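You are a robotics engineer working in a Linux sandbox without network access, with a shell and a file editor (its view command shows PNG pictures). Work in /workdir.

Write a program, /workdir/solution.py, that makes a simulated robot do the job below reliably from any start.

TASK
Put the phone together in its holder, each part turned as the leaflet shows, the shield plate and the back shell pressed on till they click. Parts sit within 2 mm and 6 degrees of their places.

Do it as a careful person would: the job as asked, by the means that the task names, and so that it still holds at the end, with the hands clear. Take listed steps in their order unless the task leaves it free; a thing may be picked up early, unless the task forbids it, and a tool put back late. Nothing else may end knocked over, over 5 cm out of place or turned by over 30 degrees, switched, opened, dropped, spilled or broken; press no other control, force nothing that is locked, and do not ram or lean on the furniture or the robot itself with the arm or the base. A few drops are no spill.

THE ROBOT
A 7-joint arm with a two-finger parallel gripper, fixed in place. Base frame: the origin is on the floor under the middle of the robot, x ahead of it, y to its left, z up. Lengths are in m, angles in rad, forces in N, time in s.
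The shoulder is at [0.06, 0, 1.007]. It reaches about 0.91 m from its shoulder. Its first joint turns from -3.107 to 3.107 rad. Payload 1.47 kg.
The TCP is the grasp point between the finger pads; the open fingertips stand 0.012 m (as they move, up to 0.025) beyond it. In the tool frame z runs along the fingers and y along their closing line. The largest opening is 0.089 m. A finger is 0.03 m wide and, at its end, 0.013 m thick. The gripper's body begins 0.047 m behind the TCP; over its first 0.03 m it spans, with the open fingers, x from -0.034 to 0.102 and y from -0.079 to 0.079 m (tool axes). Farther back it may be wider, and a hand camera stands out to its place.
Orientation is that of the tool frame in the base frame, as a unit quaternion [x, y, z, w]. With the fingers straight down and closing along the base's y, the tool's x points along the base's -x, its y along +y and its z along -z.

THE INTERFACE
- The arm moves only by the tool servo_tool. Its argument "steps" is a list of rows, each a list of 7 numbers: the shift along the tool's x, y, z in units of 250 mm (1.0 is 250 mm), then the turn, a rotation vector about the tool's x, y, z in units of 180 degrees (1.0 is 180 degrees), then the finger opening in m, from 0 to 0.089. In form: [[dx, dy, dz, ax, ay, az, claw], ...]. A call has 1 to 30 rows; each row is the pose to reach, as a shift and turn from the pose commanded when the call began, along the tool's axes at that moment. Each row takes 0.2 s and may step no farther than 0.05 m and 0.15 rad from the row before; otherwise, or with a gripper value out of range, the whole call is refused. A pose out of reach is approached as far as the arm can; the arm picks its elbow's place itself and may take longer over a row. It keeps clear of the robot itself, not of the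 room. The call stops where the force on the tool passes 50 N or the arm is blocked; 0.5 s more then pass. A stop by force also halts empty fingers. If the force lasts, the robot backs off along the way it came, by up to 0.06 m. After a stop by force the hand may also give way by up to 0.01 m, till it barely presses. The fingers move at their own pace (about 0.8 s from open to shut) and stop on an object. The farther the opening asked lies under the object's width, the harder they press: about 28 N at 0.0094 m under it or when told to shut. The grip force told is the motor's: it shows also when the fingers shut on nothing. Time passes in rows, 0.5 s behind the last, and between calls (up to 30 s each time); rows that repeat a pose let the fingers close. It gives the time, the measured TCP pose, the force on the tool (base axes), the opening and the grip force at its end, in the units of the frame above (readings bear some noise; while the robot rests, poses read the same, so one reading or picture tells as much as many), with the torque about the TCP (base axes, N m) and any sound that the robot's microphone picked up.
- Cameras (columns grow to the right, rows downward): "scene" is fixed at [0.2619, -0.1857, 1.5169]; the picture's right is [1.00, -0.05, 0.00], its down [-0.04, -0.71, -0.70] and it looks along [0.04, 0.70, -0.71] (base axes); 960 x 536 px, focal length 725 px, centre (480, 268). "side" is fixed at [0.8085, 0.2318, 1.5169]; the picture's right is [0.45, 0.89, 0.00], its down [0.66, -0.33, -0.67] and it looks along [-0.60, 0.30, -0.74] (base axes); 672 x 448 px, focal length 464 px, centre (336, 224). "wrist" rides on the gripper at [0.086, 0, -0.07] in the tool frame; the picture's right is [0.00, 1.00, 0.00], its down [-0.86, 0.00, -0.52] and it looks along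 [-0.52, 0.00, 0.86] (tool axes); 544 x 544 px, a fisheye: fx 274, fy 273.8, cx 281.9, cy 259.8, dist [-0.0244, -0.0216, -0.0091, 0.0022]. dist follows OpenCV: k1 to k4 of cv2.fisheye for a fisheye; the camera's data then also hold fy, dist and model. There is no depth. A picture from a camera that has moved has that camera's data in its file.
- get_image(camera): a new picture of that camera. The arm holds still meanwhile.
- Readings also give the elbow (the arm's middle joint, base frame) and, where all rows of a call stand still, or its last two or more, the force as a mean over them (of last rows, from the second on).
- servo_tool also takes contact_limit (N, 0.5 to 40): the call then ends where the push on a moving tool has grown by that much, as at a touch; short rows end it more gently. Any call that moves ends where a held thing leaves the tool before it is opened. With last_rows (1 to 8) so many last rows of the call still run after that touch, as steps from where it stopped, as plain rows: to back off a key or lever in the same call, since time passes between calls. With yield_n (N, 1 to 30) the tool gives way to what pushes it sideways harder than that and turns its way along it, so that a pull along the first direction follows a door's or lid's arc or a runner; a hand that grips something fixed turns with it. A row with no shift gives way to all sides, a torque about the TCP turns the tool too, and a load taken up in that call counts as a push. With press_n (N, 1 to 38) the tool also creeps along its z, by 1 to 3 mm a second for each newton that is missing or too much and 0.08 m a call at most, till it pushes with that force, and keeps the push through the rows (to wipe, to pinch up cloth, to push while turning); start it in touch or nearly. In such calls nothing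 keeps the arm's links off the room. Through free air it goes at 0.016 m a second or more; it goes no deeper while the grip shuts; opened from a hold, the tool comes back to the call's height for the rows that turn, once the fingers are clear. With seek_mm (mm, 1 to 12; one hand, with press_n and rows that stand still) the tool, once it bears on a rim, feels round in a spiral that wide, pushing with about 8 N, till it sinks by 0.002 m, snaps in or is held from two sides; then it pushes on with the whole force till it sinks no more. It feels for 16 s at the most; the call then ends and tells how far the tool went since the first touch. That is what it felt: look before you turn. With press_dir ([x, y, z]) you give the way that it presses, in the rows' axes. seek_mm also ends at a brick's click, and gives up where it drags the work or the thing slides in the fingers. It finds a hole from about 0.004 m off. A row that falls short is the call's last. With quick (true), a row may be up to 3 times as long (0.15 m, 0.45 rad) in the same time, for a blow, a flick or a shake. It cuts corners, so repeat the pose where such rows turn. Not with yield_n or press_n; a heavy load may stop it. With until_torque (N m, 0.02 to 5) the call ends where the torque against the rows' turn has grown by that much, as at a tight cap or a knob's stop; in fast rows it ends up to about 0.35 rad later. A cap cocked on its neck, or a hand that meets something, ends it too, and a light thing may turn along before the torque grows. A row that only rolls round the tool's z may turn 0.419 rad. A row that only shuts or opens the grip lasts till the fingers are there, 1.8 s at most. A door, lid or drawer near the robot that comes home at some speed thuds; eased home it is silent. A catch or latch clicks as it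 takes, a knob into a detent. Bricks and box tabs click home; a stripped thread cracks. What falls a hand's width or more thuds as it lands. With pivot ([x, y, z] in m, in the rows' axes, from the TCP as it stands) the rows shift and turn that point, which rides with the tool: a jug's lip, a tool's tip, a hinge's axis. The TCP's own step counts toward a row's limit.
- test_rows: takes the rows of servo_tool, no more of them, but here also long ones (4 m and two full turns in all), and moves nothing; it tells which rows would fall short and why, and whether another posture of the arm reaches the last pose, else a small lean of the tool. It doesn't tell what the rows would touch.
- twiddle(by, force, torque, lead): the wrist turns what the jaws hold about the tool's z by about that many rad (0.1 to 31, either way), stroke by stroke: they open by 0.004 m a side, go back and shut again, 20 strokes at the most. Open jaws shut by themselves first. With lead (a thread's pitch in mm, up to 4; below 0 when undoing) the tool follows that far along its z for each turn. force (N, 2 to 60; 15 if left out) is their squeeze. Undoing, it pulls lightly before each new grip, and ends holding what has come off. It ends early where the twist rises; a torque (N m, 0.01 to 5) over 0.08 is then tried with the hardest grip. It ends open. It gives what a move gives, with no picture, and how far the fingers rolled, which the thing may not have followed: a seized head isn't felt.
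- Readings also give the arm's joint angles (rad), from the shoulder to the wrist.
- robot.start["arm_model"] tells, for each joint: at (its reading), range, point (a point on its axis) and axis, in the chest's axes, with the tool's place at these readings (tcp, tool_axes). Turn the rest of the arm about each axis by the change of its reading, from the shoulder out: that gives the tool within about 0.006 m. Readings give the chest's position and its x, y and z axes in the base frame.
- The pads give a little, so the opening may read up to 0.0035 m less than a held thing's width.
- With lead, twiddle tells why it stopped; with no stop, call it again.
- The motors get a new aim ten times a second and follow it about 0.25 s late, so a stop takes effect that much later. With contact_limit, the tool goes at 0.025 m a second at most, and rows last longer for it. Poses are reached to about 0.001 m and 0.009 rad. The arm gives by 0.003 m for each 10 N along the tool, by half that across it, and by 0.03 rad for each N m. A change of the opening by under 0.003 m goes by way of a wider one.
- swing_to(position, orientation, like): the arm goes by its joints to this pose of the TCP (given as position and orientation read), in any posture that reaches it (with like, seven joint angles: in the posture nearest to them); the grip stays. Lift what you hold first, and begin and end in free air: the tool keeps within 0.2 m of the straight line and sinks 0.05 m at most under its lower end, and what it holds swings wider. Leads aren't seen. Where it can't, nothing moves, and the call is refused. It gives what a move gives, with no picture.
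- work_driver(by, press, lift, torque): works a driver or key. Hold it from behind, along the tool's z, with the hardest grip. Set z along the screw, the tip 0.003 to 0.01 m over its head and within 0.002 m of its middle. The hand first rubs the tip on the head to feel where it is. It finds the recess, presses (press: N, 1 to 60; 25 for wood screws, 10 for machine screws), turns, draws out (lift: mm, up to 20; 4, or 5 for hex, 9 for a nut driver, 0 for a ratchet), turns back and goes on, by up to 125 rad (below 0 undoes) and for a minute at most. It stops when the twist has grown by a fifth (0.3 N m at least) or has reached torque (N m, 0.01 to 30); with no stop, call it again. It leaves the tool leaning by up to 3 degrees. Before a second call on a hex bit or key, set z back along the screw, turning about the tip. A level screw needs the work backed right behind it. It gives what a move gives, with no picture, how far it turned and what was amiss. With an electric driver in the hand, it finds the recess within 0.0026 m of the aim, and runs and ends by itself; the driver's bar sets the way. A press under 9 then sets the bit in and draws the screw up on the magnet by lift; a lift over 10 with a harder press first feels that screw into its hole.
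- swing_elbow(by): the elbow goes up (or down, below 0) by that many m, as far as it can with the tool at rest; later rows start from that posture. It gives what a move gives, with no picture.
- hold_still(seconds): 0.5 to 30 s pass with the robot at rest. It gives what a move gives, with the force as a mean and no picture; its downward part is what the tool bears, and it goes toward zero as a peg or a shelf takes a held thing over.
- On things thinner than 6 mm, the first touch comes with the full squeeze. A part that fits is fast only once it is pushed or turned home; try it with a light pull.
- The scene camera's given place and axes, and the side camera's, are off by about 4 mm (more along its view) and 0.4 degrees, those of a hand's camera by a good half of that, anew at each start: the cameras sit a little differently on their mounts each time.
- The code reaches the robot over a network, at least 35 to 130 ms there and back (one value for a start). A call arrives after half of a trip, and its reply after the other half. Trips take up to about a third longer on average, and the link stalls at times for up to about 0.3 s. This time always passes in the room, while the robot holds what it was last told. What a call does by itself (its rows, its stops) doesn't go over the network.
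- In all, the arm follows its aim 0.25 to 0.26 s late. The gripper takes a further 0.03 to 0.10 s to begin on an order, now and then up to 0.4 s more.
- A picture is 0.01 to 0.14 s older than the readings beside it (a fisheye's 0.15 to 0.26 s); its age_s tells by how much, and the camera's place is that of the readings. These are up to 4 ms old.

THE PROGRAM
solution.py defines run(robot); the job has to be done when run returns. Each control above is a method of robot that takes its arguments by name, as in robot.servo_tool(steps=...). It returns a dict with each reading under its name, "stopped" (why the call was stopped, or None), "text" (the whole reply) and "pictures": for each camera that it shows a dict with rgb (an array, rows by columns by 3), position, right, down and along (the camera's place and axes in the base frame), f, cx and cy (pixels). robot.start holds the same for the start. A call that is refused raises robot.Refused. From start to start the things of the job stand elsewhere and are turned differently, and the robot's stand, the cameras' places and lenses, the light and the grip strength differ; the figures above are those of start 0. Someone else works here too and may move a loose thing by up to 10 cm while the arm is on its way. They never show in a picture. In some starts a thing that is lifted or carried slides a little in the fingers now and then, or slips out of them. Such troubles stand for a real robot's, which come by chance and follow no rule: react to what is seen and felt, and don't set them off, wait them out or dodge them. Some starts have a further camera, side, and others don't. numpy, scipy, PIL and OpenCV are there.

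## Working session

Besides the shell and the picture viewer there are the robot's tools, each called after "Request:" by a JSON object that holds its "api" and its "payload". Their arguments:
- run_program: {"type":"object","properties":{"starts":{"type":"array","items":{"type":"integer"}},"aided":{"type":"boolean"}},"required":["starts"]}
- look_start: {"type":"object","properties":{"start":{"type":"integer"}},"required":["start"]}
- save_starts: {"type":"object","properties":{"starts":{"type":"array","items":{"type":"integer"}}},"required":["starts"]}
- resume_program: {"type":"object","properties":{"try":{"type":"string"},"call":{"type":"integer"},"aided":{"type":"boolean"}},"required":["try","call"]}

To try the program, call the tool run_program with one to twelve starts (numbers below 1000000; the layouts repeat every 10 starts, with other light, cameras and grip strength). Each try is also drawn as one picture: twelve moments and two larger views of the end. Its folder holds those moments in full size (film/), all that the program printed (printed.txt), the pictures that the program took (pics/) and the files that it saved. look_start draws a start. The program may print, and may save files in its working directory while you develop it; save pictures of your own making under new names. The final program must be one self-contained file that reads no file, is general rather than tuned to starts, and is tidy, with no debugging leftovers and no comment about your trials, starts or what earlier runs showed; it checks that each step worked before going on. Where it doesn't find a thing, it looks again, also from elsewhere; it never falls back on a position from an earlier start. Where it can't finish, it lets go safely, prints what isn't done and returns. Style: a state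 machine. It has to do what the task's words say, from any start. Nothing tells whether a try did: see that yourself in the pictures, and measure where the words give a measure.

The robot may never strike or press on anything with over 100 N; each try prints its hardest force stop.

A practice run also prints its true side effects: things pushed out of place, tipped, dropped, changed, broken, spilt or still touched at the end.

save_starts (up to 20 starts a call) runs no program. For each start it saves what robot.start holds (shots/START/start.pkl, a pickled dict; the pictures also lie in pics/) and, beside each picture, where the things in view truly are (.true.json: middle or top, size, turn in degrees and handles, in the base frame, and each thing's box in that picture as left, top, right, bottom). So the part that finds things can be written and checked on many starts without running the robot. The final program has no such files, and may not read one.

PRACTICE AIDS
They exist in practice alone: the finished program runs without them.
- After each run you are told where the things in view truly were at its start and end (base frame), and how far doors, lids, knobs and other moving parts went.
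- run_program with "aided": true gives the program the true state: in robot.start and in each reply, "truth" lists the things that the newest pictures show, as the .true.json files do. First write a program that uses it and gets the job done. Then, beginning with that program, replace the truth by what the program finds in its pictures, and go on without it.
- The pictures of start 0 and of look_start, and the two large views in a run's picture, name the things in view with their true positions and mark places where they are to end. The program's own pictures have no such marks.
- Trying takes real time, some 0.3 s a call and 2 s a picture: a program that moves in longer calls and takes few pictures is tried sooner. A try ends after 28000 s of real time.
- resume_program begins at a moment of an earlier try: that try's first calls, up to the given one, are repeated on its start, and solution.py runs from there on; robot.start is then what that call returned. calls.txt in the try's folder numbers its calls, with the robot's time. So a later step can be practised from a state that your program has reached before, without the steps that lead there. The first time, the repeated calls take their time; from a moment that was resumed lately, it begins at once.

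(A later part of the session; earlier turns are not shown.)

View /workdir/v/cam.png

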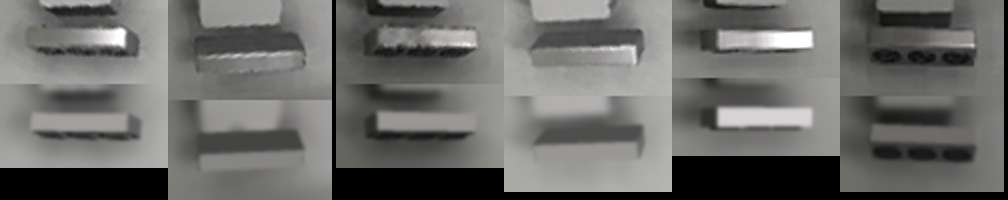

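```bash
cd /workdir/dev; wc -l s*.py; cat s6_main.py
```

```text
  185 s1_geom.py
  116 s2_models.py
  220 s3_vis.py
  114 s3b_bench.py
  232 s3c_parts.py
  145 s4_arm.py
  194 s5_plan.py
  422 s6_main.py
   79 s7_dev.py
   10 sheet.py
 1717 total
# ---------------------------------------------------------------------------- the job

OVERVIEWS = [(70, 40, 330, 15), (160, 70, 300, 15), (-20, 40, 330, 15), (-110, 40, 330, 15)]
FRAME_VIEWS = [(150, 90, 90, -20), (150, 10, 120, 0), (75, 50, 120, 0), (70, 0, 150, 30), (-15, 10, 120, 0),
               (-15, 70, 120, 0), (-90, 50, 120, 0)]
TRAY_VIEWS = {(150, 200): [(side, 50, 150) for side in (-135, -45, 45, 135)],
              (150, 250): [(side, 60, 170) for side in (100, 10, -80)]}
MOST_VISITS = {"find_bench": 3, "calibrate": 3, "search": 8, "inspect": 50, "shove": 6, "push_home": 3}
RELEASE_GAP, SQUARED = 1.6, 0.0003
LIGHT_PRESS, FIRM_PRESS, HARD_PRESS = 2.5, 6.0, 10.0
PRESS_SPOTS = (0, 0, -35, 35, 0, -35, 35, 0)
# Shifts along and across the frame. It ends off the middle, so that a part that hasn't dropped in
# is seen to be out of place.
WIGGLE = [(0, 1), (0, -1), (0, 0), (1, 0), (-1, 0), (0, 0), (0.7, 0.7)]


class Assembly:
    """The state machine: each state is a method that does one step and returns the next state."""

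    def __init__(self, robot):
        self.hand = Hand(robot)
        self.left = list(ORDER)
        self.visits = collections.Counter()
        self.wide_views = [View(robot.start["pictures"]["scene"]),
                           View(robot.start["pictures"]["wrist"], opening=self.hand.opening)]
        self.cruise = self.hand.pose[2, 3]
        self.mat = self.plates = self.bench = self.grip = self.expected = None
        self.failed, self.nudges = [], 0
        self.heard, self.clicked = 0, False

    @property
    def name(self):
        return self.left[0] if self.left else None

    @property
    def shape(self):
        return SHAPES[self.name]

    def run(self):
        state = self.find_bench
        while state is not None:
            key = state.__name__, self.name
            self.visits[key] += 1
            if self.visits[key] > MOST_VISITS.get(key[0], 16):
                state = self.finish
            try:
                state = state()
            except self.hand.robot.Refused as refusal:
                print(f"The robot refused a move: {refusal}")
                state = self.report if state == self.finish else self.finish

    # ------------------------------------------------------------------------ looking

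    def look_at(self, target, side, ahead, height, tilt=0.0):
        """A picture from one side of a target; `side` is the wrist's swivel."""
        self.hand.claw = WIDE_OPEN
        self.hand.travel(viewpoint(target, bearing(target) + side, ahead, height, tilt), self.cruise, rest=STILL)
        return self.hand.look()

    def look_round(self, target, count, ahead=55, height=110):
        """Pictures from sides that lie well apart; they are other sides each time."""
        height = max(height, self.bench.frame[2, 3] + 103 - target[2])
        sides = [side for side in range(-150, 151, 10)
                 if roomy(self.bench, viewpoint(target, bearing(target) + side, ahead, height))] or [0]
        wanted = swivel(self.hand.aim) + 40 * (self.visits["search", self.name] % 3)
        chosen = [min(sides, key=lambda side: abs(side - wanted))]
        while len(chosen) < count:
            chosen.append(max(sides, key=lambda side: min(130, *(abs(wrap(side - other)) for other in chosen))
                              - 0.1 * abs(side - chosen[-1])))
        return [self.look_at(target, side, ahead, height) for side in sorted(chosen, reverse=chosen[0] > chosen[-1])]

    def record(self, name, placed, expected):
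        """Notes where a part lies. The camera block looks the same both ways, so it is named as expected."""
        if name == CAMERA and placed[:3, 0] @ expected[:3, 0] < 0:
            placed = flipped(name, placed)
        level = None if self.bench.in_frame(placed) else lies_flat(self.bench, name, placed)
        self.bench.parts[name] = placed if level is None else level

    # ------------------------------------------------------------------------ finding the work

    def find_bench(self):
        """Finds the mat in the wide views, and the holder and the trays on it."""
        self.mat = find_mat(self.wide_views)
        if self.mat is None:
            for side in (120, 40, -40, -120):
                here = self.hand.aim[:3, 3]
                self.hand.move(pointing_down(here, bearing(here) + side, 30), rest=STILL)
                self.wide_views.append(self.hand.look())
            return self.find_bench
        centre = self.mat[:3, 3]
        for where in OVERVIEWS[:2 * self.visits["find_bench", self.name]]:
            self.wide_views.append(self.look_at(centre, *where))
            self.cruise = centre[2] + 80
        self.plates = find_plates(self.wide_views[2:], self.mat)
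        if len(self.plates) < 1 + len(TRAYS):
            return self.find_bench
        samples = [from_above(view, self.plates[size][:3, 3], 50, 2) for view in self.wide_views[2:] for size in TRAYS]
        self.hand.gain = TRAY_GREY / np.median(np.vstack([rgb[clear] for rgb, clear in samples]), 0)
        return self.calibrate

    def calibrate(self):
        """Measures the phone's frame, and with it how the hand camera sits on its mount."""
        rough = self.plates[HOLDER_SIZE] @ shift(z=FRAME_HEIGHT)
        more = 12 * (self.visits["calibrate", self.name] - 1)
        views = [self.look_at(rough[:3, 3], side - more, ahead, height + more, tilt)
                 for side, ahead, height, tilt in FRAME_VIEWS]
        both = [refine(FRAME, guess, views[1::2], (8, 4, 2), (guess, [10, 10, 5, 1e-4, 1e-4, 0.1]))
                for guess in (rough, rough @ turn("z", 180))]
        frame = min(both, key=lambda found: misfit(found[1]))[0]
        frame, mount, matches = calibrate(FRAME, frame, views)
        if misfit(matches) > FRAME_MISFIT_LIMIT:
            return self.calibrate
        self.hand.mount = mount
        self.bench = Bench(self.mat, pose(frame[:3, 3]) @ turn("z", heading(frame)))
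        self.cruise = frame[2, 3] + 48
        return self.survey

    def survey(self):
        """Measures the trays and looks for every part on them."""
        for size, wheres in TRAY_VIEWS.items():
            centre = self.plates[size][:3, 3]
            views = [self.look_at(centre, *where) for where in wheres]
            self.bench.add_tray(size, self.plates[size], views)
            for name in TRAYS[size]:
                placed = locate(self.bench, name, views, centre, 130)
                if placed is not None:
                    self.record(name, placed, self.bench.stands[name])
        return self.next_part

    def next_part(self):
        if not self.left:
            return self.finish
        self.failed, self.nudges = [], 0
        self.heard, self.clicked = len(self.hand.sounds), False
        self.expected = self.bench.parts.get(self.name, self.bench.stands[self.name])
        return self.inspect

    def inspect(self):
        """Measures the part where it is expected, and decides what it needs."""
        bench, name = self.bench, self.name
        centre = apply(self.expected, self.shape.middle)
        views = self.look_round(centre, 2 if lean(self.expected) < 5 else 3)
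        placed, left = fit(bench, name, self.expected, views)
        if left > MISFIT_LIMIT[name] or not rests(bench, name, placed):
            placed = locate(bench, name, views, centre, 45)
        if placed is None:
            bench.parts.pop(name, None)
            return self.search
        self.record(name, placed, self.expected)
        self.expected = bench.parts[name]
        if seated(bench, name) and (self.clicked or name not in CLIPPED):
            return self.part_done
        sideways, turned, _ = seat_error(bench, name)
        most_turn, most_nudges = {SHIELD: (15, len(PRESS_SPOTS)), SHELL: (1.5, 3), SIM: (0, 0)}.get(name, (15, 3))
        near = sideways < 8 and abs(turned) < most_turn and lean(placed) < 45
        return self.nudge if near and self.nudges < most_nudges else self.pick

    def search(self):
        """Looks for a part that isn't where it should be: round about first, then all over the mat."""
        bench = self.bench
        places = [self.expected, bench.stands[self.name], bench.frame,
                  *[bench.mat @ shift(x, y) for x, y in ((-220, -60), (-220, 60), (0, -80), (220, -60), (220, 60))]]
        centre = np.array([*places[(self.visits["search", self.name] - 1) % len(places)][:2, 3], bench.level])
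        placed = locate(bench, self.name, self.look_round(centre, 4, 50, 160), centre, 125)
        if placed is None:
            return self.search
        self.record(self.name, placed, self.expected)
        self.expected = bench.parts[self.name]
        return self.inspect

    # ------------------------------------------------------------------------ moving a part

    def pick(self):
        """Takes the part, after a last look from above the grip."""
        bench, hand, name = self.bench, self.hand, self.name
        grip = plan_grip(bench, name, self.failed)
        if grip is None:
            return self.shove
        hand.claw, self.nudges = WIDE_OPEN, 0
        hand.travel(shift(z=30) @ grip.tool, self.cruise, rest=STILL)
        planned = bench.parts[name]
        spread = [4, 4, 0.05, 0.002, 0.002, 0.2] if lean(planned) < 1 else [0.5, 0.5, 0.5, 0.02, 0.02, 0.02]
        placed, left = fit(bench, name, planned, [hand.look()], spread)
        moved = np.linalg.norm((placed - planned)[:3, 3])
        if moved > 1.5 or left > MISFIT_LIMIT[name] + 0.4:
            return self.inspect

        hand.claw = grip.opening
        down = (hand.move(grip.tool @ shift(z=-18), step=8, rest=1, contact_limit=8)
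                and hand.move(grip.tool @ shift(z=-2.5), step=3, contact_limit=6)
                and hand.move(grip.tool, step=1, rest=1))
        if down:
            hand.settle(grip.tool, 0.6, 0.3, 8)
            if grip.depth < 4:
                hand.push(-UP, 2.0, 1)
            hand.grip(grip.width - (8 if grip.depth > SURE_DEPTH else 3), 4)
        if not down or not hand.holds(grip.width):
            self.failed.append(grip.tool)
            return self.back_off
        self.grip = grip
        off = twist(inverse(hand.pose) @ grip.tool)
        grip.held = pose(off[:3] * [1, 0, 1], off[3:] * [0, 1, 0]) @ grip.held
        if not bench.in_frame(grip.target):
            return self.set_down
        self.measure_held(hand.look(), [2, 2, 0.1, 0.01, 0.01, 0.1 if name == SIM else SQUARED])
        return self.insert if name == SIM else self.lay_in

    def measure_held(self, view, spread):
        placed, left = fit(self.bench, self.name, self.hand.pose @ self.grip.held, [view], spread, coarse=True)
        self.grip.held = inverse(self.hand.pose) @ placed
        return left

    def carry(self, goal):
        """Takes the held part to a pose, just clear of all on the way; returns whether it is still held."""
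        hand, grip = self.hand, self.grip
        way = np.linspace(hand.aim[:3, 3], goal[:3, 3], 40)
        reach = round(max(self.shape.size.max() / 2, grip.width / 2 + FINGER_THICK) + 25)
        ground = Relief(self.bench, way.mean(0), np.linalg.norm(way[0] - way[-1]) / 2 + reach, self.name, 2.0)
        lowest = np.vstack([hand_points(grip.width, grip.width), apply(grip.held, self.shape.corners)])
        hang = -min((lowest @ tool[2, :3]).min() for tool in (hand.aim, goal))
        self.bench.parts.pop(self.name, None)
        arrived = hand.travel(goal, ground.at(way, reach).max() + hang + 5, rest=STILL)
        self.expected = hand.pose @ grip.held
        return arrived and hand.holds(grip.width)

    def let_go(self):
        """Opens the fingers a little and draws them back."""
        hand = self.hand
        hand.grip(max(hand.opening, self.grip.width) + 5, 2)
        hand.move(hand.aim @ shift(z=-14), step=5)
        self.grip = None

    def back_off(self):
        """After a grip that failed: frees the fingers and looks again."""
        hand = self.hand
        hand.grip(max(hand.claw, hand.opening + 6), 2)
        hand.move(hand.aim @ shift(z=-20), step=5)
        self.grip = None
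        return self.inspect

    def lost(self):
        """The part has left the fingers: it should lie under them."""
        print(f"The {self.name} slipped out of the fingers.")
        self.grip = None
        middle = apply(self.expected, self.shape.middle)
        below = Relief(self.bench, middle, 3, self.name).heights.max()
        self.expected = pose([*middle[:2], below]) @ turn("z", heading(self.expected))
        self.hand.move(shift(z=15) @ self.hand.aim, step=8)
        return self.inspect

    def set_down(self):
        """Puts the part on a stand, or on a free spot, to take it anew."""
        hand, grip = self.hand, self.grip
        goal = release_pose(Relief(self.bench, grip.target[:3, 3], 150, self.name), self.name, grip, grip.target)
        if not self.carry(shift(z=7) @ goal):
            return self.lost
        if hand.move(goal, step=1.5, contact_limit=3):
            hand.settle(goal, 0.6, 0.6, 6)
        self.let_go()
        self.expected, self.failed = grip.target, []
        return self.inspect

    def lay_in(self):
        """Brings the part over its seat, measures both once more, and lets it go."""
        bench, hand, grip, name = self.bench, self.hand, self.grip, self.name
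        ground = Relief(bench, grip.target[:3, 3], 150, name)
        if not self.carry(shift(z=3) @ release_pose(ground, name, grip, grip.target, RELEASE_GAP)):
            return self.lost
        view = hand.look()
        self.measure_held(view, [0.15, 0.15, 4, 0.03, 0.03, SQUARED])
        frame, _ = refine(FRAME, bench.frame, [view], (1.0,), (bench.frame, [0.2, 0.2, 0.1, 0.001, 0.001, 0.002]),
                          [(self.shape, hand.pose @ grip.held), *bench.things()[2:]])
        goal = release_pose(ground, name, grip, frame @ shift(*SEATS[name]), RELEASE_GAP)
        hand.move(goal, step=1)
        hand.settle(goal, 0.25, 0.8)
        self.let_go()
        self.expected, self.failed = grip.target, []
        return self.inspect

    def touch(self, tool):
        """Sets the shut fingers down lightly at a pose."""
        hand = self.hand
        hand.claw = 0.0
        return (hand.travel(shift(z=12) @ tool, self.cruise) and hand.move(shift(z=2.5) @ tool, step=3, rest=1)
                and hand.rub(LIGHT_PRESS))

    def lift_off(self):
        self.hand.move(shift(z=4) @ self.hand.aim, step=1)
        self.hand.move(shift(z=12) @ self.hand.aim, step=4)

    def nudge(self):
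        """Slides a part that rides on an edge of its seat till it drops in, and presses it on if it has catches."""
        bench, hand, name = self.bench, self.hand, self.name
        way = (apply(bench.seat(name), self.shape.middle) - apply(bench.parts[name], self.shape.middle)) * [1, 1, 0]
        tool = touch_pose(bench, name, way, PRESS_SPOTS[self.nudges] if name == SHIELD else 0)
        self.nudges += 1
        if tool is None:
            return self.pick
        heard = len(hand.sounds)
        wiggle = (-1) ** self.nudges * np.array(WIGGLE) @ bench.frame[:3, :2].T
        if self.touch(tool):
            if name in CLIPPED:
                hand.rub(LIGHT_PRESS, way)
                hand.rub(FIRM_PRESS, *2.0 * wiggle)
                hand.rub(HARD_PRESS)
            else:
                hand.rub(LIGHT_PRESS, way + 1.2 * unit(way), *(way + 1.3 * wiggle))
        self.lift_off()
        self.clicked = any(hand.sounds[self.heard:]) and all(hand.sounds[heard:][-1:])
        self.expected = bench.seat(name) @ shift(z=0.5)
        return self.inspect

    def shove(self):
        """Drags a part that can't be taken where it lies a little toward open ground."""
        bench, name = self.bench, self.name
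        middle = apply(bench.parts[name], self.shape.middle)
        free = bench.seat(name) if bench.in_frame(bench.parts[name]) else free_spot(bench, name, middle)
        self.failed, self.nudges = [], 0
        for aside in (0, 45, -45, 90, -90, 135, -135, 180):
            way = apply(turn("z", aside), (free[:3, 3] - middle) * [1, 1, 0])
            way = unit(way) * min(np.linalg.norm(way), 14)
            tool = touch_pose(bench, name, way)
            if tool is not None:
                if self.touch(tool):
                    self.hand.rub(LIGHT_PRESS, way)
                self.lift_off()
                self.expected = pose(way) @ bench.parts[name]
                break
        return self.inspect

    # ------------------------------------------------------------------------ the sim carrier

    def nose(self):
        """The middle of the held carrier's front edge, in the frame's axes."""
        return apply(inverse(self.bench.frame) @ self.hand.pose @ self.grip.held, SIM_NOSE)

    def nose_at(self, y, z):
        """The tool pose that holds the carrier level, with its nose at this place before the slot."""
        return self.bench.frame @ pose(np.array([SEATS[SIM][0], y, z]) - SIM_NOSE) @ inverse(self.grip.held)

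    def insert(self):
        """Slides the carrier half way into its slot, and feels that the slot bears it."""
        hand, axes = self.hand, self.bench.frame[:3, :3]
        slot = SEATS[SIM][2] + SIM_NOSE[2]
        if not self.carry(self.nose_at(SLOT_WALL - 8, slot + 14)):
            return self.lost
        hand.move(self.nose_at(SLOT_WALL - 4, slot), step=4, rest=STILL)
        self.measure_held(hand.look(), [0.15, 0.15, 4, 0.05, 0.02, 0.05])
        for height in slot + np.array([0, 0.9, -0.6, 0.3, 1.8, -1.2]):
            hand.move(self.nose_at(SLOT_WALL - 2.5, height), step=2)
            hand.settle(self.nose_at(SLOT_WALL - 1.2, height), 0.35, 0.3, 25)
            before = hand.aim
            hand.send([pose(3.5 * axes[:, 1]) @ before])
            if self.nose()[1] > SLOT_WALL + 1.5 and hand.force @ axes[:, 1] > -2 and self.slide_in(height):
                self.let_go()
                return self.push_home
            hand.move(before, step=3)
            if not hand.holds(self.grip.width):
                self.expected = hand.pose @ self.grip.held
                return self.lost
        self.grip.target = self.bench.stands[SIM]
        return self.set_down

    def slide_in(self, height):
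        hand, axes = self.hand, self.bench.frame[:3, :3]
        for _ in range(12):
            error = np.array([SEATS[SIM][0], SIM_LET_GO, height]) - self.nose()
            if error[1] < 0.5 or hand.force @ axes[:, 1] < -5:
                break
            hand.send([pose(axes @ [error[0] / 2, min(error[1], 2), error[2] / 2]) @ hand.aim])
        if self.nose()[1] < SIM_LET_GO - 3:
            return False
        level, lifts = hand.aim, []
        for drop in (0, 1.2, 2.4):
            hand.send([shift(z=-drop) @ level] * 5)
            lifts.append(hand.force[2])
            if lifts[-1] - lifts[0] > 1.3:
                break
        hand.send([level] * 2)
        return lifts[-1] - lifts[0] > 1.3

    def push_home(self):
        """Pushes the carrier's head with the shut fingers till it stops at the frame."""
        hand, frame = self.hand, self.bench.frame

        def front_at(y):
            return pointing_down(apply(frame, [SEATS[SIM][0], y - FINGER_HALF, tip_reach(0) - 1.5]), heading(frame) + 90)

        hand.move(shift(z=15) @ front_at(SIM_LET_GO - 33), step=4)
        hand.grip(0, 2)
        hand.move(front_at(SIM_LET_GO - 33), step=4)
        hand.settle(front_at(SIM_LET_GO - 30), 0.6, 0.5, 6)
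        hand.push(frame[:3, 1], 5 * self.visits["push_home", SIM], 30)
        front = apply(inverse(frame) @ hand.pose, [FINGER_HALF, 0, tip_reach(0)])[1]
        hand.move(front_at(front - 10), shift(z=25) @ front_at(front - 10), step=5)
        if abs(front - (SEATS[SIM][1] + SHAPES[SIM].low[1])) < 0.9:
            return self.part_done
        self.expected = frame @ shift(SEATS[SIM][0], front - SHAPES[SIM].low[1], SEATS[SIM][2])
        return self.push_home if front < SLOT_WALL - 2 else self.search

    # ------------------------------------------------------------------------ ending

    def part_done(self):
        print(f"The {self.name} is in its place.")
        self.left.pop(0)
        return self.next_part

    def finish(self):
        """Puts down what is held and takes the hand clear."""
        hand = self.hand
        if self.grip is not None:
            self.grip.target = free_spot(self.bench, self.name, hand.aim[:3, 3])
            self.set_down()
        hand.travel(shift(z=max(0, self.cruise + 120 - hand.aim[2, 3])) @ hand.aim, self.cruise)
        return self.report

    def report(self):
        print("Not done: " + ", ".join(self.left) + "." if self.left else "The phone is put together.")


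def run(robot):
    Assembly(robot).run()
```

```bash
cd /workdir/dev; cat s4_arm.py s5_plan.py
```

```text
# ---------------------------------------------------------------------------- the arm

def pointing_down(position, facing, tilt=0.0, roll=0.0):
    """Tool pose with the camera's side toward `facing`; a tilt above 0 raises the camera, a roll one finger."""
    return pose(position) @ turn("z", facing) @ turn("x", 180 + roll) @ turn("y", tilt)


def facing_of(tool):
    return np.degrees(np.arctan2(tool[1, 1], tool[0, 1])) + 90


def tilt_of(tool):
    return np.degrees(np.arctan2(tool[2, 0], -tool[2, 2]))


def roll_of(tool):
    return -np.degrees(np.arcsin(np.clip(tool[2, 1], -1, 1)))


def bearing(position):
    """Direction of a point as the shoulder sees it."""
    return np.degrees(np.arctan2(position[1], position[0] - SHOULDER_X))


def swivel(tool):
    """How far the wrist is turned from facing straight away from the robot."""
    return wrap(facing_of(tool) - bearing(tool[:3, 3]))


def viewpoint(target, facing, ahead, height, tilt=0.0):
    """Tool pose that puts the camera above a target and ahead of it, looking back at it."""
    camera = apply(pose(target) @ turn("z", facing), [ahead, 0, height])
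    return pointing_down(camera, facing, tilt) @ pose(-HAND_CAMERA[:3, 3])


class Hand:
    """The arm and its gripper. `aim` is the pose last commanded and `claw` the opening."""

    def __init__(self, robot):
        self.robot = robot
        self.reading = robot.start
        self.aim = self.pose
        self.claw = WIDE_OPEN
        self.mount, self.gain = np.eye(4), 1.0
        self.sounds = []

    @property
    def pose(self):
        return pose(1000 * np.asarray(self.reading["position"]),
                    Rotation.from_quat(self.reading["orientation"]).as_rotvec())

    @property
    def opening(self):
        return 1000 * self.reading["grip_width"]

    @property
    def force(self):
        return np.asarray(self.reading["contact_force"], float)

    @property
    def tip_height(self):
        return self.pose[2, 3] - tip_reach(self.opening)

    def _listen(self, reply):
        """Notes each catch that takes as True, and each one that lets go as False."""
        self.sounds += [sound != "pop" for sound in re.findall("snap|click|pop", str(reply.get("heard")))]

    def send(self, path, **options):
        """Runs through the poses; returns whether it got to the end."""
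        for first in range(0, len(path), 20):
            rows = path[first:first + 20]
            steps = [twist(inverse(self.aim) @ row) / np.repeat([250, np.pi], 3) for row in rows]
            self.reading = self.robot.servo_tool(
                steps=[[*map(float, step), self.claw / 1000] for step in steps], **options)
            self._listen(self.reading)
            if self.reading["stopped"]:
                self.aim = self.pose
                return False
            self.aim = rows[-1]
        return True

    def move(self, *goals, step=30.0, rest=0, **options):
        """Goes in straight lines; the wrist turns the way that keeps it within its range."""
        def state(tool):
            return np.array([*tool[:3, 3], swivel(tool), tilt_of(tool), roll_of(tool)])

        path, start = [], state(self.aim)
        for goal in map(state, goals):
            change = goal - start
            swing = change[3] + wrap(bearing(goal) - bearing(start))
            count = int(max(np.linalg.norm(change[:3]) / step, np.linalg.norm([swing, *change[4:]]) / 6.0)) + 1
            for *position, turned, tilt, roll in np.linspace(start, goal, count + 1)[1:]:
                path.append(pointing_down(position, turned + bearing(position), tilt, roll))
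            start = goal
        return self.send(path + path[-1:] * rest, **options)

    def travel(self, goal, height, **options):
        """Goes up, across with the TCP at least at that height, and down to the goal."""
        over = [shift(z=max(height - tool[2, 3], 0)) @ tool for tool in (self.aim, goal)]
        if over[0][2, 3] > self.aim[2, 3] + 1 and not self.move(over[0], step=12):
            return False
        return self.move(over[1], over[1], goal, **options)

    def settle(self, goal, across=0.2, up=0.3, tries=30):
        """The joints move in small jumps: aims anew till the reading is close to the goal."""
        for k in range(tries):
            error = twist(inverse(self.pose) @ goal)
            slack = 1 + max(0, k - 12) / 12
            if (np.abs(error) < slack * np.array([across, across, up, 0.008, 0.008, across / 60])).all():
                return True
            push = self.force @ self.pose[:3, :3]
            error[:3] = np.where((np.abs(push) > 2.5) & (push * error[:3] < 0), 0.3 * np.sign(push), error[:3])
            wobble = 0.002 * np.array([np.sin(2.4 * k), np.cos(1.7 * k), 0])
            if not self.send([self.aim @ pose(0.7 * error[:3], 0.5 * error[3:] + wobble)]):
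                return False
        return False

    def push(self, direction, force, reach):
        """Creeps along a direction till it pushes with that force; returns whether it came to that."""
        for _ in range(int(reach)):
            lacking = force + self.force @ direction
            stride = 2.0 if 6 < lacking < force - 3 else 1.0
            if not self.send([pose(stride * direction) @ self.aim]) or -self.force @ direction >= force:
                return True
        return False

    def rub(self, force, *offsets):
        """Slides through level offsets from here, or stands still, while it presses down with that force."""
        done = self.move(*[pose(offset) @ self.aim for offset in offsets or [(0, 0, 0)]], step=0.7, rest=5, press_n=force)
        self.aim = shift(z=self.pose[2, 3] - SPRING * self.force[2] - self.aim[2, 3]) @ self.aim
        return done

    def grip(self, claw, rest=1):
        self.claw = float(np.clip(claw, 0, WIDE_OPEN))
        return self.send([self.aim] * rest)

    def holds(self, width):
        return self.reading["grasp_force"] > 3 and abs(self.opening - width) < 3

    def look(self):
        reply = self.robot.get_image(camera="wrist")
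        self._listen(reply)
        return View(reply["pictures"]["wrist"], self.mount, self.opening, self.gain)


# ---------------------------------------------------------------------------- planning grips

FINGER_HALF, FINGER_THICK = 15.0, 13.0
FULL_DEPTH, SURE_DEPTH, LEAST_DEPTH = 7.5, 6.5, 0.6
LOWEST_TILT, HIGHEST_TILT = -30.0, 65.0
SIM_AHEAD = 22.0
BODY = np.array(np.meshgrid(np.linspace(-36, 104, 11), np.linspace(-81, 81, 11), [-43])).reshape(3, -1).T


@dataclasses.dataclass
class Grip:
    """A way to take a part and where to put it. `held` is the part's pose in the tool's axes."""
    tool: np.ndarray
    held: np.ndarray
    width: float
    opening: float
    depth: float
    cost: float
    target: np.ndarray = None


@functools.cache
def hand_points(shut, opened):
    """Points on the hand, in the tool's axes, as the fingers go from one opening to the other."""
    across = np.linspace(shut / 2, opened / 2 + FINGER_THICK, 9)
    x, y, z = np.meshgrid(np.linspace(-FINGER_HALF, FINGER_HALF, 13), [*across, *-across], [0, -5, -12, -24])
    outside = (z == 0) | (np.abs(x) == FINGER_HALF) | (np.abs(y) == across[-1])
    return np.vstack([np.column_stack([x[outside], y[outside], z[outside] + tip_reach(shut)]), BODY])


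def clearance(ground, points, margin=1.0):
    return (points[..., 2] - ground.at(points, margin)).min(-1)


def roomy(bench, tool):
    """Whether the wrist can take this pose, with the hand over the mat or just beyond it."""
    slant = abs(tilt_of(tool)) + abs(roll_of(tool))
    spread = np.abs(apply(inverse(bench.mat) @ tool, BODY)[:, :2]).max(0)
    return (abs(swivel(tool)) <= (MOST_SWIVEL if slant < 36 else 100) and tilt_of(tool) > LOWEST_TILT - 1
            and (spread < np.divide(MAT_SIZE, 2) + (90, 40)).all())


def squared(bench, name, placed):
    """The ways to name a part's axes: a round part has several, with its y level."""
    if name != MOTOR:
        return [placed]
    if lean(placed) < 1:
        return [pose(placed[:3, 3]) @ turn("z", heading(bench.frame) + spin) for spin in (0, 30, 60)]
    return [placed @ turn("z", np.degrees(np.arctan2(placed[2, 1], placed[2, 0])))]


def grips(bench, name, placed, quarters=range(4), offsets=None):
    """All the ways to close the fingers on two sides of a part, each as deep as there is room."""
    shape = SHAPES[name]
    middle = apply(placed, shape.middle)
    ground = Relief(bench, middle, 150, name)
    stand = min(bench.stands.values(), key=lambda top: np.linalg.norm(top[:3, 3] - middle))[:3, 3]
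    on_stand = lean(placed) < 1 and abs(placed[2, 3] - stand[2]) < 1
    for (rank, part), quarter in itertools.product(enumerate(squared(bench, name, placed)), quarters):
        square = part @ turn("z", 90 * quarter) @ turn("x", 180)
        width, length = shape.size[1 - quarter % 2], shape.size[quarter % 2]
        reach = FINGER_HALF + length / 2 - 3
        aheads = np.arange(-(reach // 2), reach // 2 + 1) * 2.0 if offsets is None else np.array(offsets)
        aheads = aheads[np.abs(aheads) < 30]
        for tilt in [0] if lean(placed) < 1 else np.arange(LOWEST_TILT, 41, 5 if lean(placed) < 100 else 30):
            tool = pointing_down(middle, facing_of(square), tilt, roll_of(square))
            if width > WIDE_OPEN - 10 or abs(roll_of(square)) > 30 or not roomy(bench, tool):
                continue
            edges = apply(inverse(tool) @ part, skin(shape)[0] + shape.middle)
            sides = [edges[sign * edges[:, 1] > width / 2 - 4] for sign in (-1, 1)]
            for aside, gap in itertools.product({0.0, on_stand * (stand - middle) @ tool[:3, 1]}, (3.5, 1.5)):
                opening = width + 2 * (abs(aside) + gap)
                if opening > WIDE_OPEN:
                    continue
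                advances = np.arange(-6, shape.size[2] / 2 + FULL_DEPTH + 0.1, 0.5) - tip_reach(width)
                shifts = np.stack(np.broadcast_arrays(-aheads[:, None], aside, advances), -1)
                points = apply(tool, hand_points(width, round(opening, 1)))
                room = clearance(ground, points + (shifts @ tool[:3, :3].T)[:, :, None])
                for ahead, ways, rooms in zip(aheads, shifts, room):
                    last = np.argmax(np.append(rooms, -1) < 0) - 1
                    way = ways[last] + min(rooms[last], 0.5) * UP
                    pinched = [side[(np.abs(side[:, 0] + ahead) < FINGER_HALF)
                                    & (side[:, 2] - way[2] < tip_reach(width))] for side in sides]
                    if last < 0 or min(map(len, pinched)) < 3:
                        continue
                    depth = tip_reach(width) + way[2] - max(side[:, 2].min() for side in pinched)
                    cover = min(np.ptp(side[:, 0]) for side in pinched)
                    cost = (6 * max(0, 2.4 - depth) + 0.6 * max(0, FULL_DEPTH + 0.8 - depth) + 0.4 * max(0, 8 - cover)
                            + 0.06 * abs(ahead) + 0.3 * max(0, abs(ahead) - 10) + 0.15 * abs(aside) + 2 / gap
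                            + 0.015 * abs(tilt) + 0.02 * width + (swivel(tool) / 170) ** 4 + 0.4 * (rank > 0))
                    if depth >= LEAST_DEPTH:
                        held = inverse(tool @ pose(way * [1, 0, 1])) @ part
                        yield Grip(tool @ pose(way), held, width, opening, depth, cost)


def release_pose(ground, name, grip, target, gap=0.5):
    """The lowest tool pose that has the held part over a target, as level as the wrist allows."""
    shape = SHAPES[name]
    square = target @ inverse(grip.held)
    tool = pointing_down([0, 0, 0], facing_of(square), np.clip(tilt_of(square), LOWEST_TILT, HIGHEST_TILT))
    tool[:3, 3] = apply(target, shape.middle) - apply(tool @ grip.held, shape.middle)
    part = apply(tool @ grip.held, skin(shape)[0] + shape.middle)
    room = min(clearance(ground, apply(tool, hand_points(grip.width, grip.width + 6))), clearance(ground, part, 0))
    return shift(z=gap - room) @ tool


def best_grip(bench, name, ways, targets, most_lean, most_drop):
    """The cheapest of these grips that also brings the part down on one of the targets."""
    best, least = None, np.inf
    ways = sorted(ways, key=lambda way: way.cost)
    for target in targets:
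        ground = Relief(bench, target[:3, 3], 150, name)
        for way in itertools.takewhile(lambda way: way.cost < least, ways):
            tool = release_pose(ground, name, way, target)
            let_go = tool @ way.held
            drop = apply(let_go, SHAPES[name].corners)[:, 2].min() - target[2, 3]
            cost = (way.cost + 0.4 * min(drop, most_drop - 5) + 0.1 * lean(let_go) + 0.01 * abs(tilt_of(tool))
                    + (swivel(tool) / 170) ** 4)
            if cost < least and lean(let_go) <= most_lean and drop <= most_drop and roomy(bench, tool):
                best, least = dataclasses.replace(way, target=target), cost
    return best


def seat_grips(bench, name, placed):
    """Grips that suit the seat; the sim carrier is held by its head, nose first."""
    return grips(bench, name, placed, [1], [SIM_AHEAD]) if name == SIM else grips(bench, name, placed)


def free_stand(bench, name):
    """A pose on a free stand, the part's own if possible, in which the fingers can reach well down its sides."""
    own = bench.stands[name]
    for stand in sorted(bench.stands.values(), key=lambda top: np.linalg.norm(top - own)):
        for placed in (stand, stand @ turn("z", 90)):
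            outline = apply(placed, skin(SHAPES[name])[0] + SHAPES[name].middle) * [1, 1, 0] + stand[2, 3] * UP
            if (clearance(Relief(bench, stand[:3, 3], 80, name), outline, 3) > -0.3
                    and any(way.depth > SURE_DEPTH for way in seat_grips(bench, name, placed))):
                return placed
    return None


def free_spot(bench, name, near):
    """A level place on a tray or the mat, close by and as far as need be from any edge or thing."""
    ground = Relief(bench, near, 130, name, 2.0)
    points = ground.points
    even = (ground.at(points, 2) - ground.at(points, -2) < 0.2) & (ground.heights < bench.level + 3)
    even &= (np.abs(apply(inverse(bench.mat), points)[..., :2]) < np.divide(MAT_SIZE, 2) - 20).all(-1)
    room = 2.0 * cv2.distanceTransform(np.pad(even, 1).astype(np.uint8), cv2.DIST_L2, 5)[1:-1, 1:-1]
    worth = np.minimum(room, SHAPES[name].size.max() / 2 + 22) - 0.06 * np.linalg.norm(points - near, axis=-1)
    return pose(points.reshape(-1, 3)[np.argmax(worth)]) @ turn("z", heading(bench.frame))


def plan_grip(bench, name, failed=()):
    """The next move with a part: to its seat if it can be held well, else to a stand, else onto its back."""
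    def untried(ways):
        return [way for way in ways if all(np.abs(way.tool - tool)[:3, :3].max() > 0.15 for tool in failed)]

    placed, seat = bench.parts[name], [bench.seat(name)]
    near = name != SIM and bench.in_frame(placed)
    direct = untried(seat_grips(bench, name, placed)) if lean(placed) < (30 if near else 1) else []
    grip = best_grip(bench, name, [way for way in direct if near or way.depth > SURE_DEPTH], seat, 3, 20)
    if grip is None:
        ways, stand = untried(grips(bench, name, placed)), free_stand(bench, name)
        if stand is not None and lean(placed) < 60:
            grip = best_grip(bench, name, ways, [stand], 3, 6)
        if grip is None and lean(placed) < 1:
            grip = best_grip(bench, name, direct, seat, 3, 20)
        if grip is None:
            spot = free_spot(bench, name, placed[:3, 3])
            grip = best_grip(bench, name, ways, [spot @ turn("z", a) for a in (0, 60, -60, 120, -120, 180)], 100, 30)
    return grip


def touch_pose(bench, name, way, along=0.0):
    """Where the shut fingers rest on the part alone and can take it along that way; None if nowhere."""
    shape = SHAPES[name]
    middle = apply(bench.parts[name], shape.middle + [along, 0, 0])
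    ground = Relief(bench, middle, 150, name)
    points = apply(bench.parts[name], skin(shape)[0] + shape.middle)
    grid = np.array([(x, y, 0.0) for x in range(-26, 27, 2) for y in range(-26, 27, 2)])
    best, most = None, -0.8
    for quarter in range(4):
        tool = pointing_down(middle, heading(bench.frame) + 90 * quarter)
        local = apply(inverse(tool), points)[None] - grid[:, None]
        under = (np.abs(local[..., :2]) < (FINGER_HALF - 2, FINGER_THICK - 2)).all(-1)
        shifts = grid @ tool[:3, :3].T
        shifts[:, 2] = np.where(under, points[:, 2], 0).max(1) + tip_reach(0) - middle[2]
        hand = apply(tool, hand_points(0, 0))[None] + shifts[:, None]
        room = np.min([clearance(ground, hand + share * way * [1, 1, 0], 2) for share in np.linspace(0, 1, 5)], 0)
        worth = np.minimum(room, 1.5) - 0.02 * np.linalg.norm(grid, axis=1) - 0.1 * (swivel(tool) / 170) ** 2
        if worth.max() > most and roomy(bench, tool):
            best, most = pose(shifts[np.argmax(worth)]) @ tool, worth.max()
    return best
```

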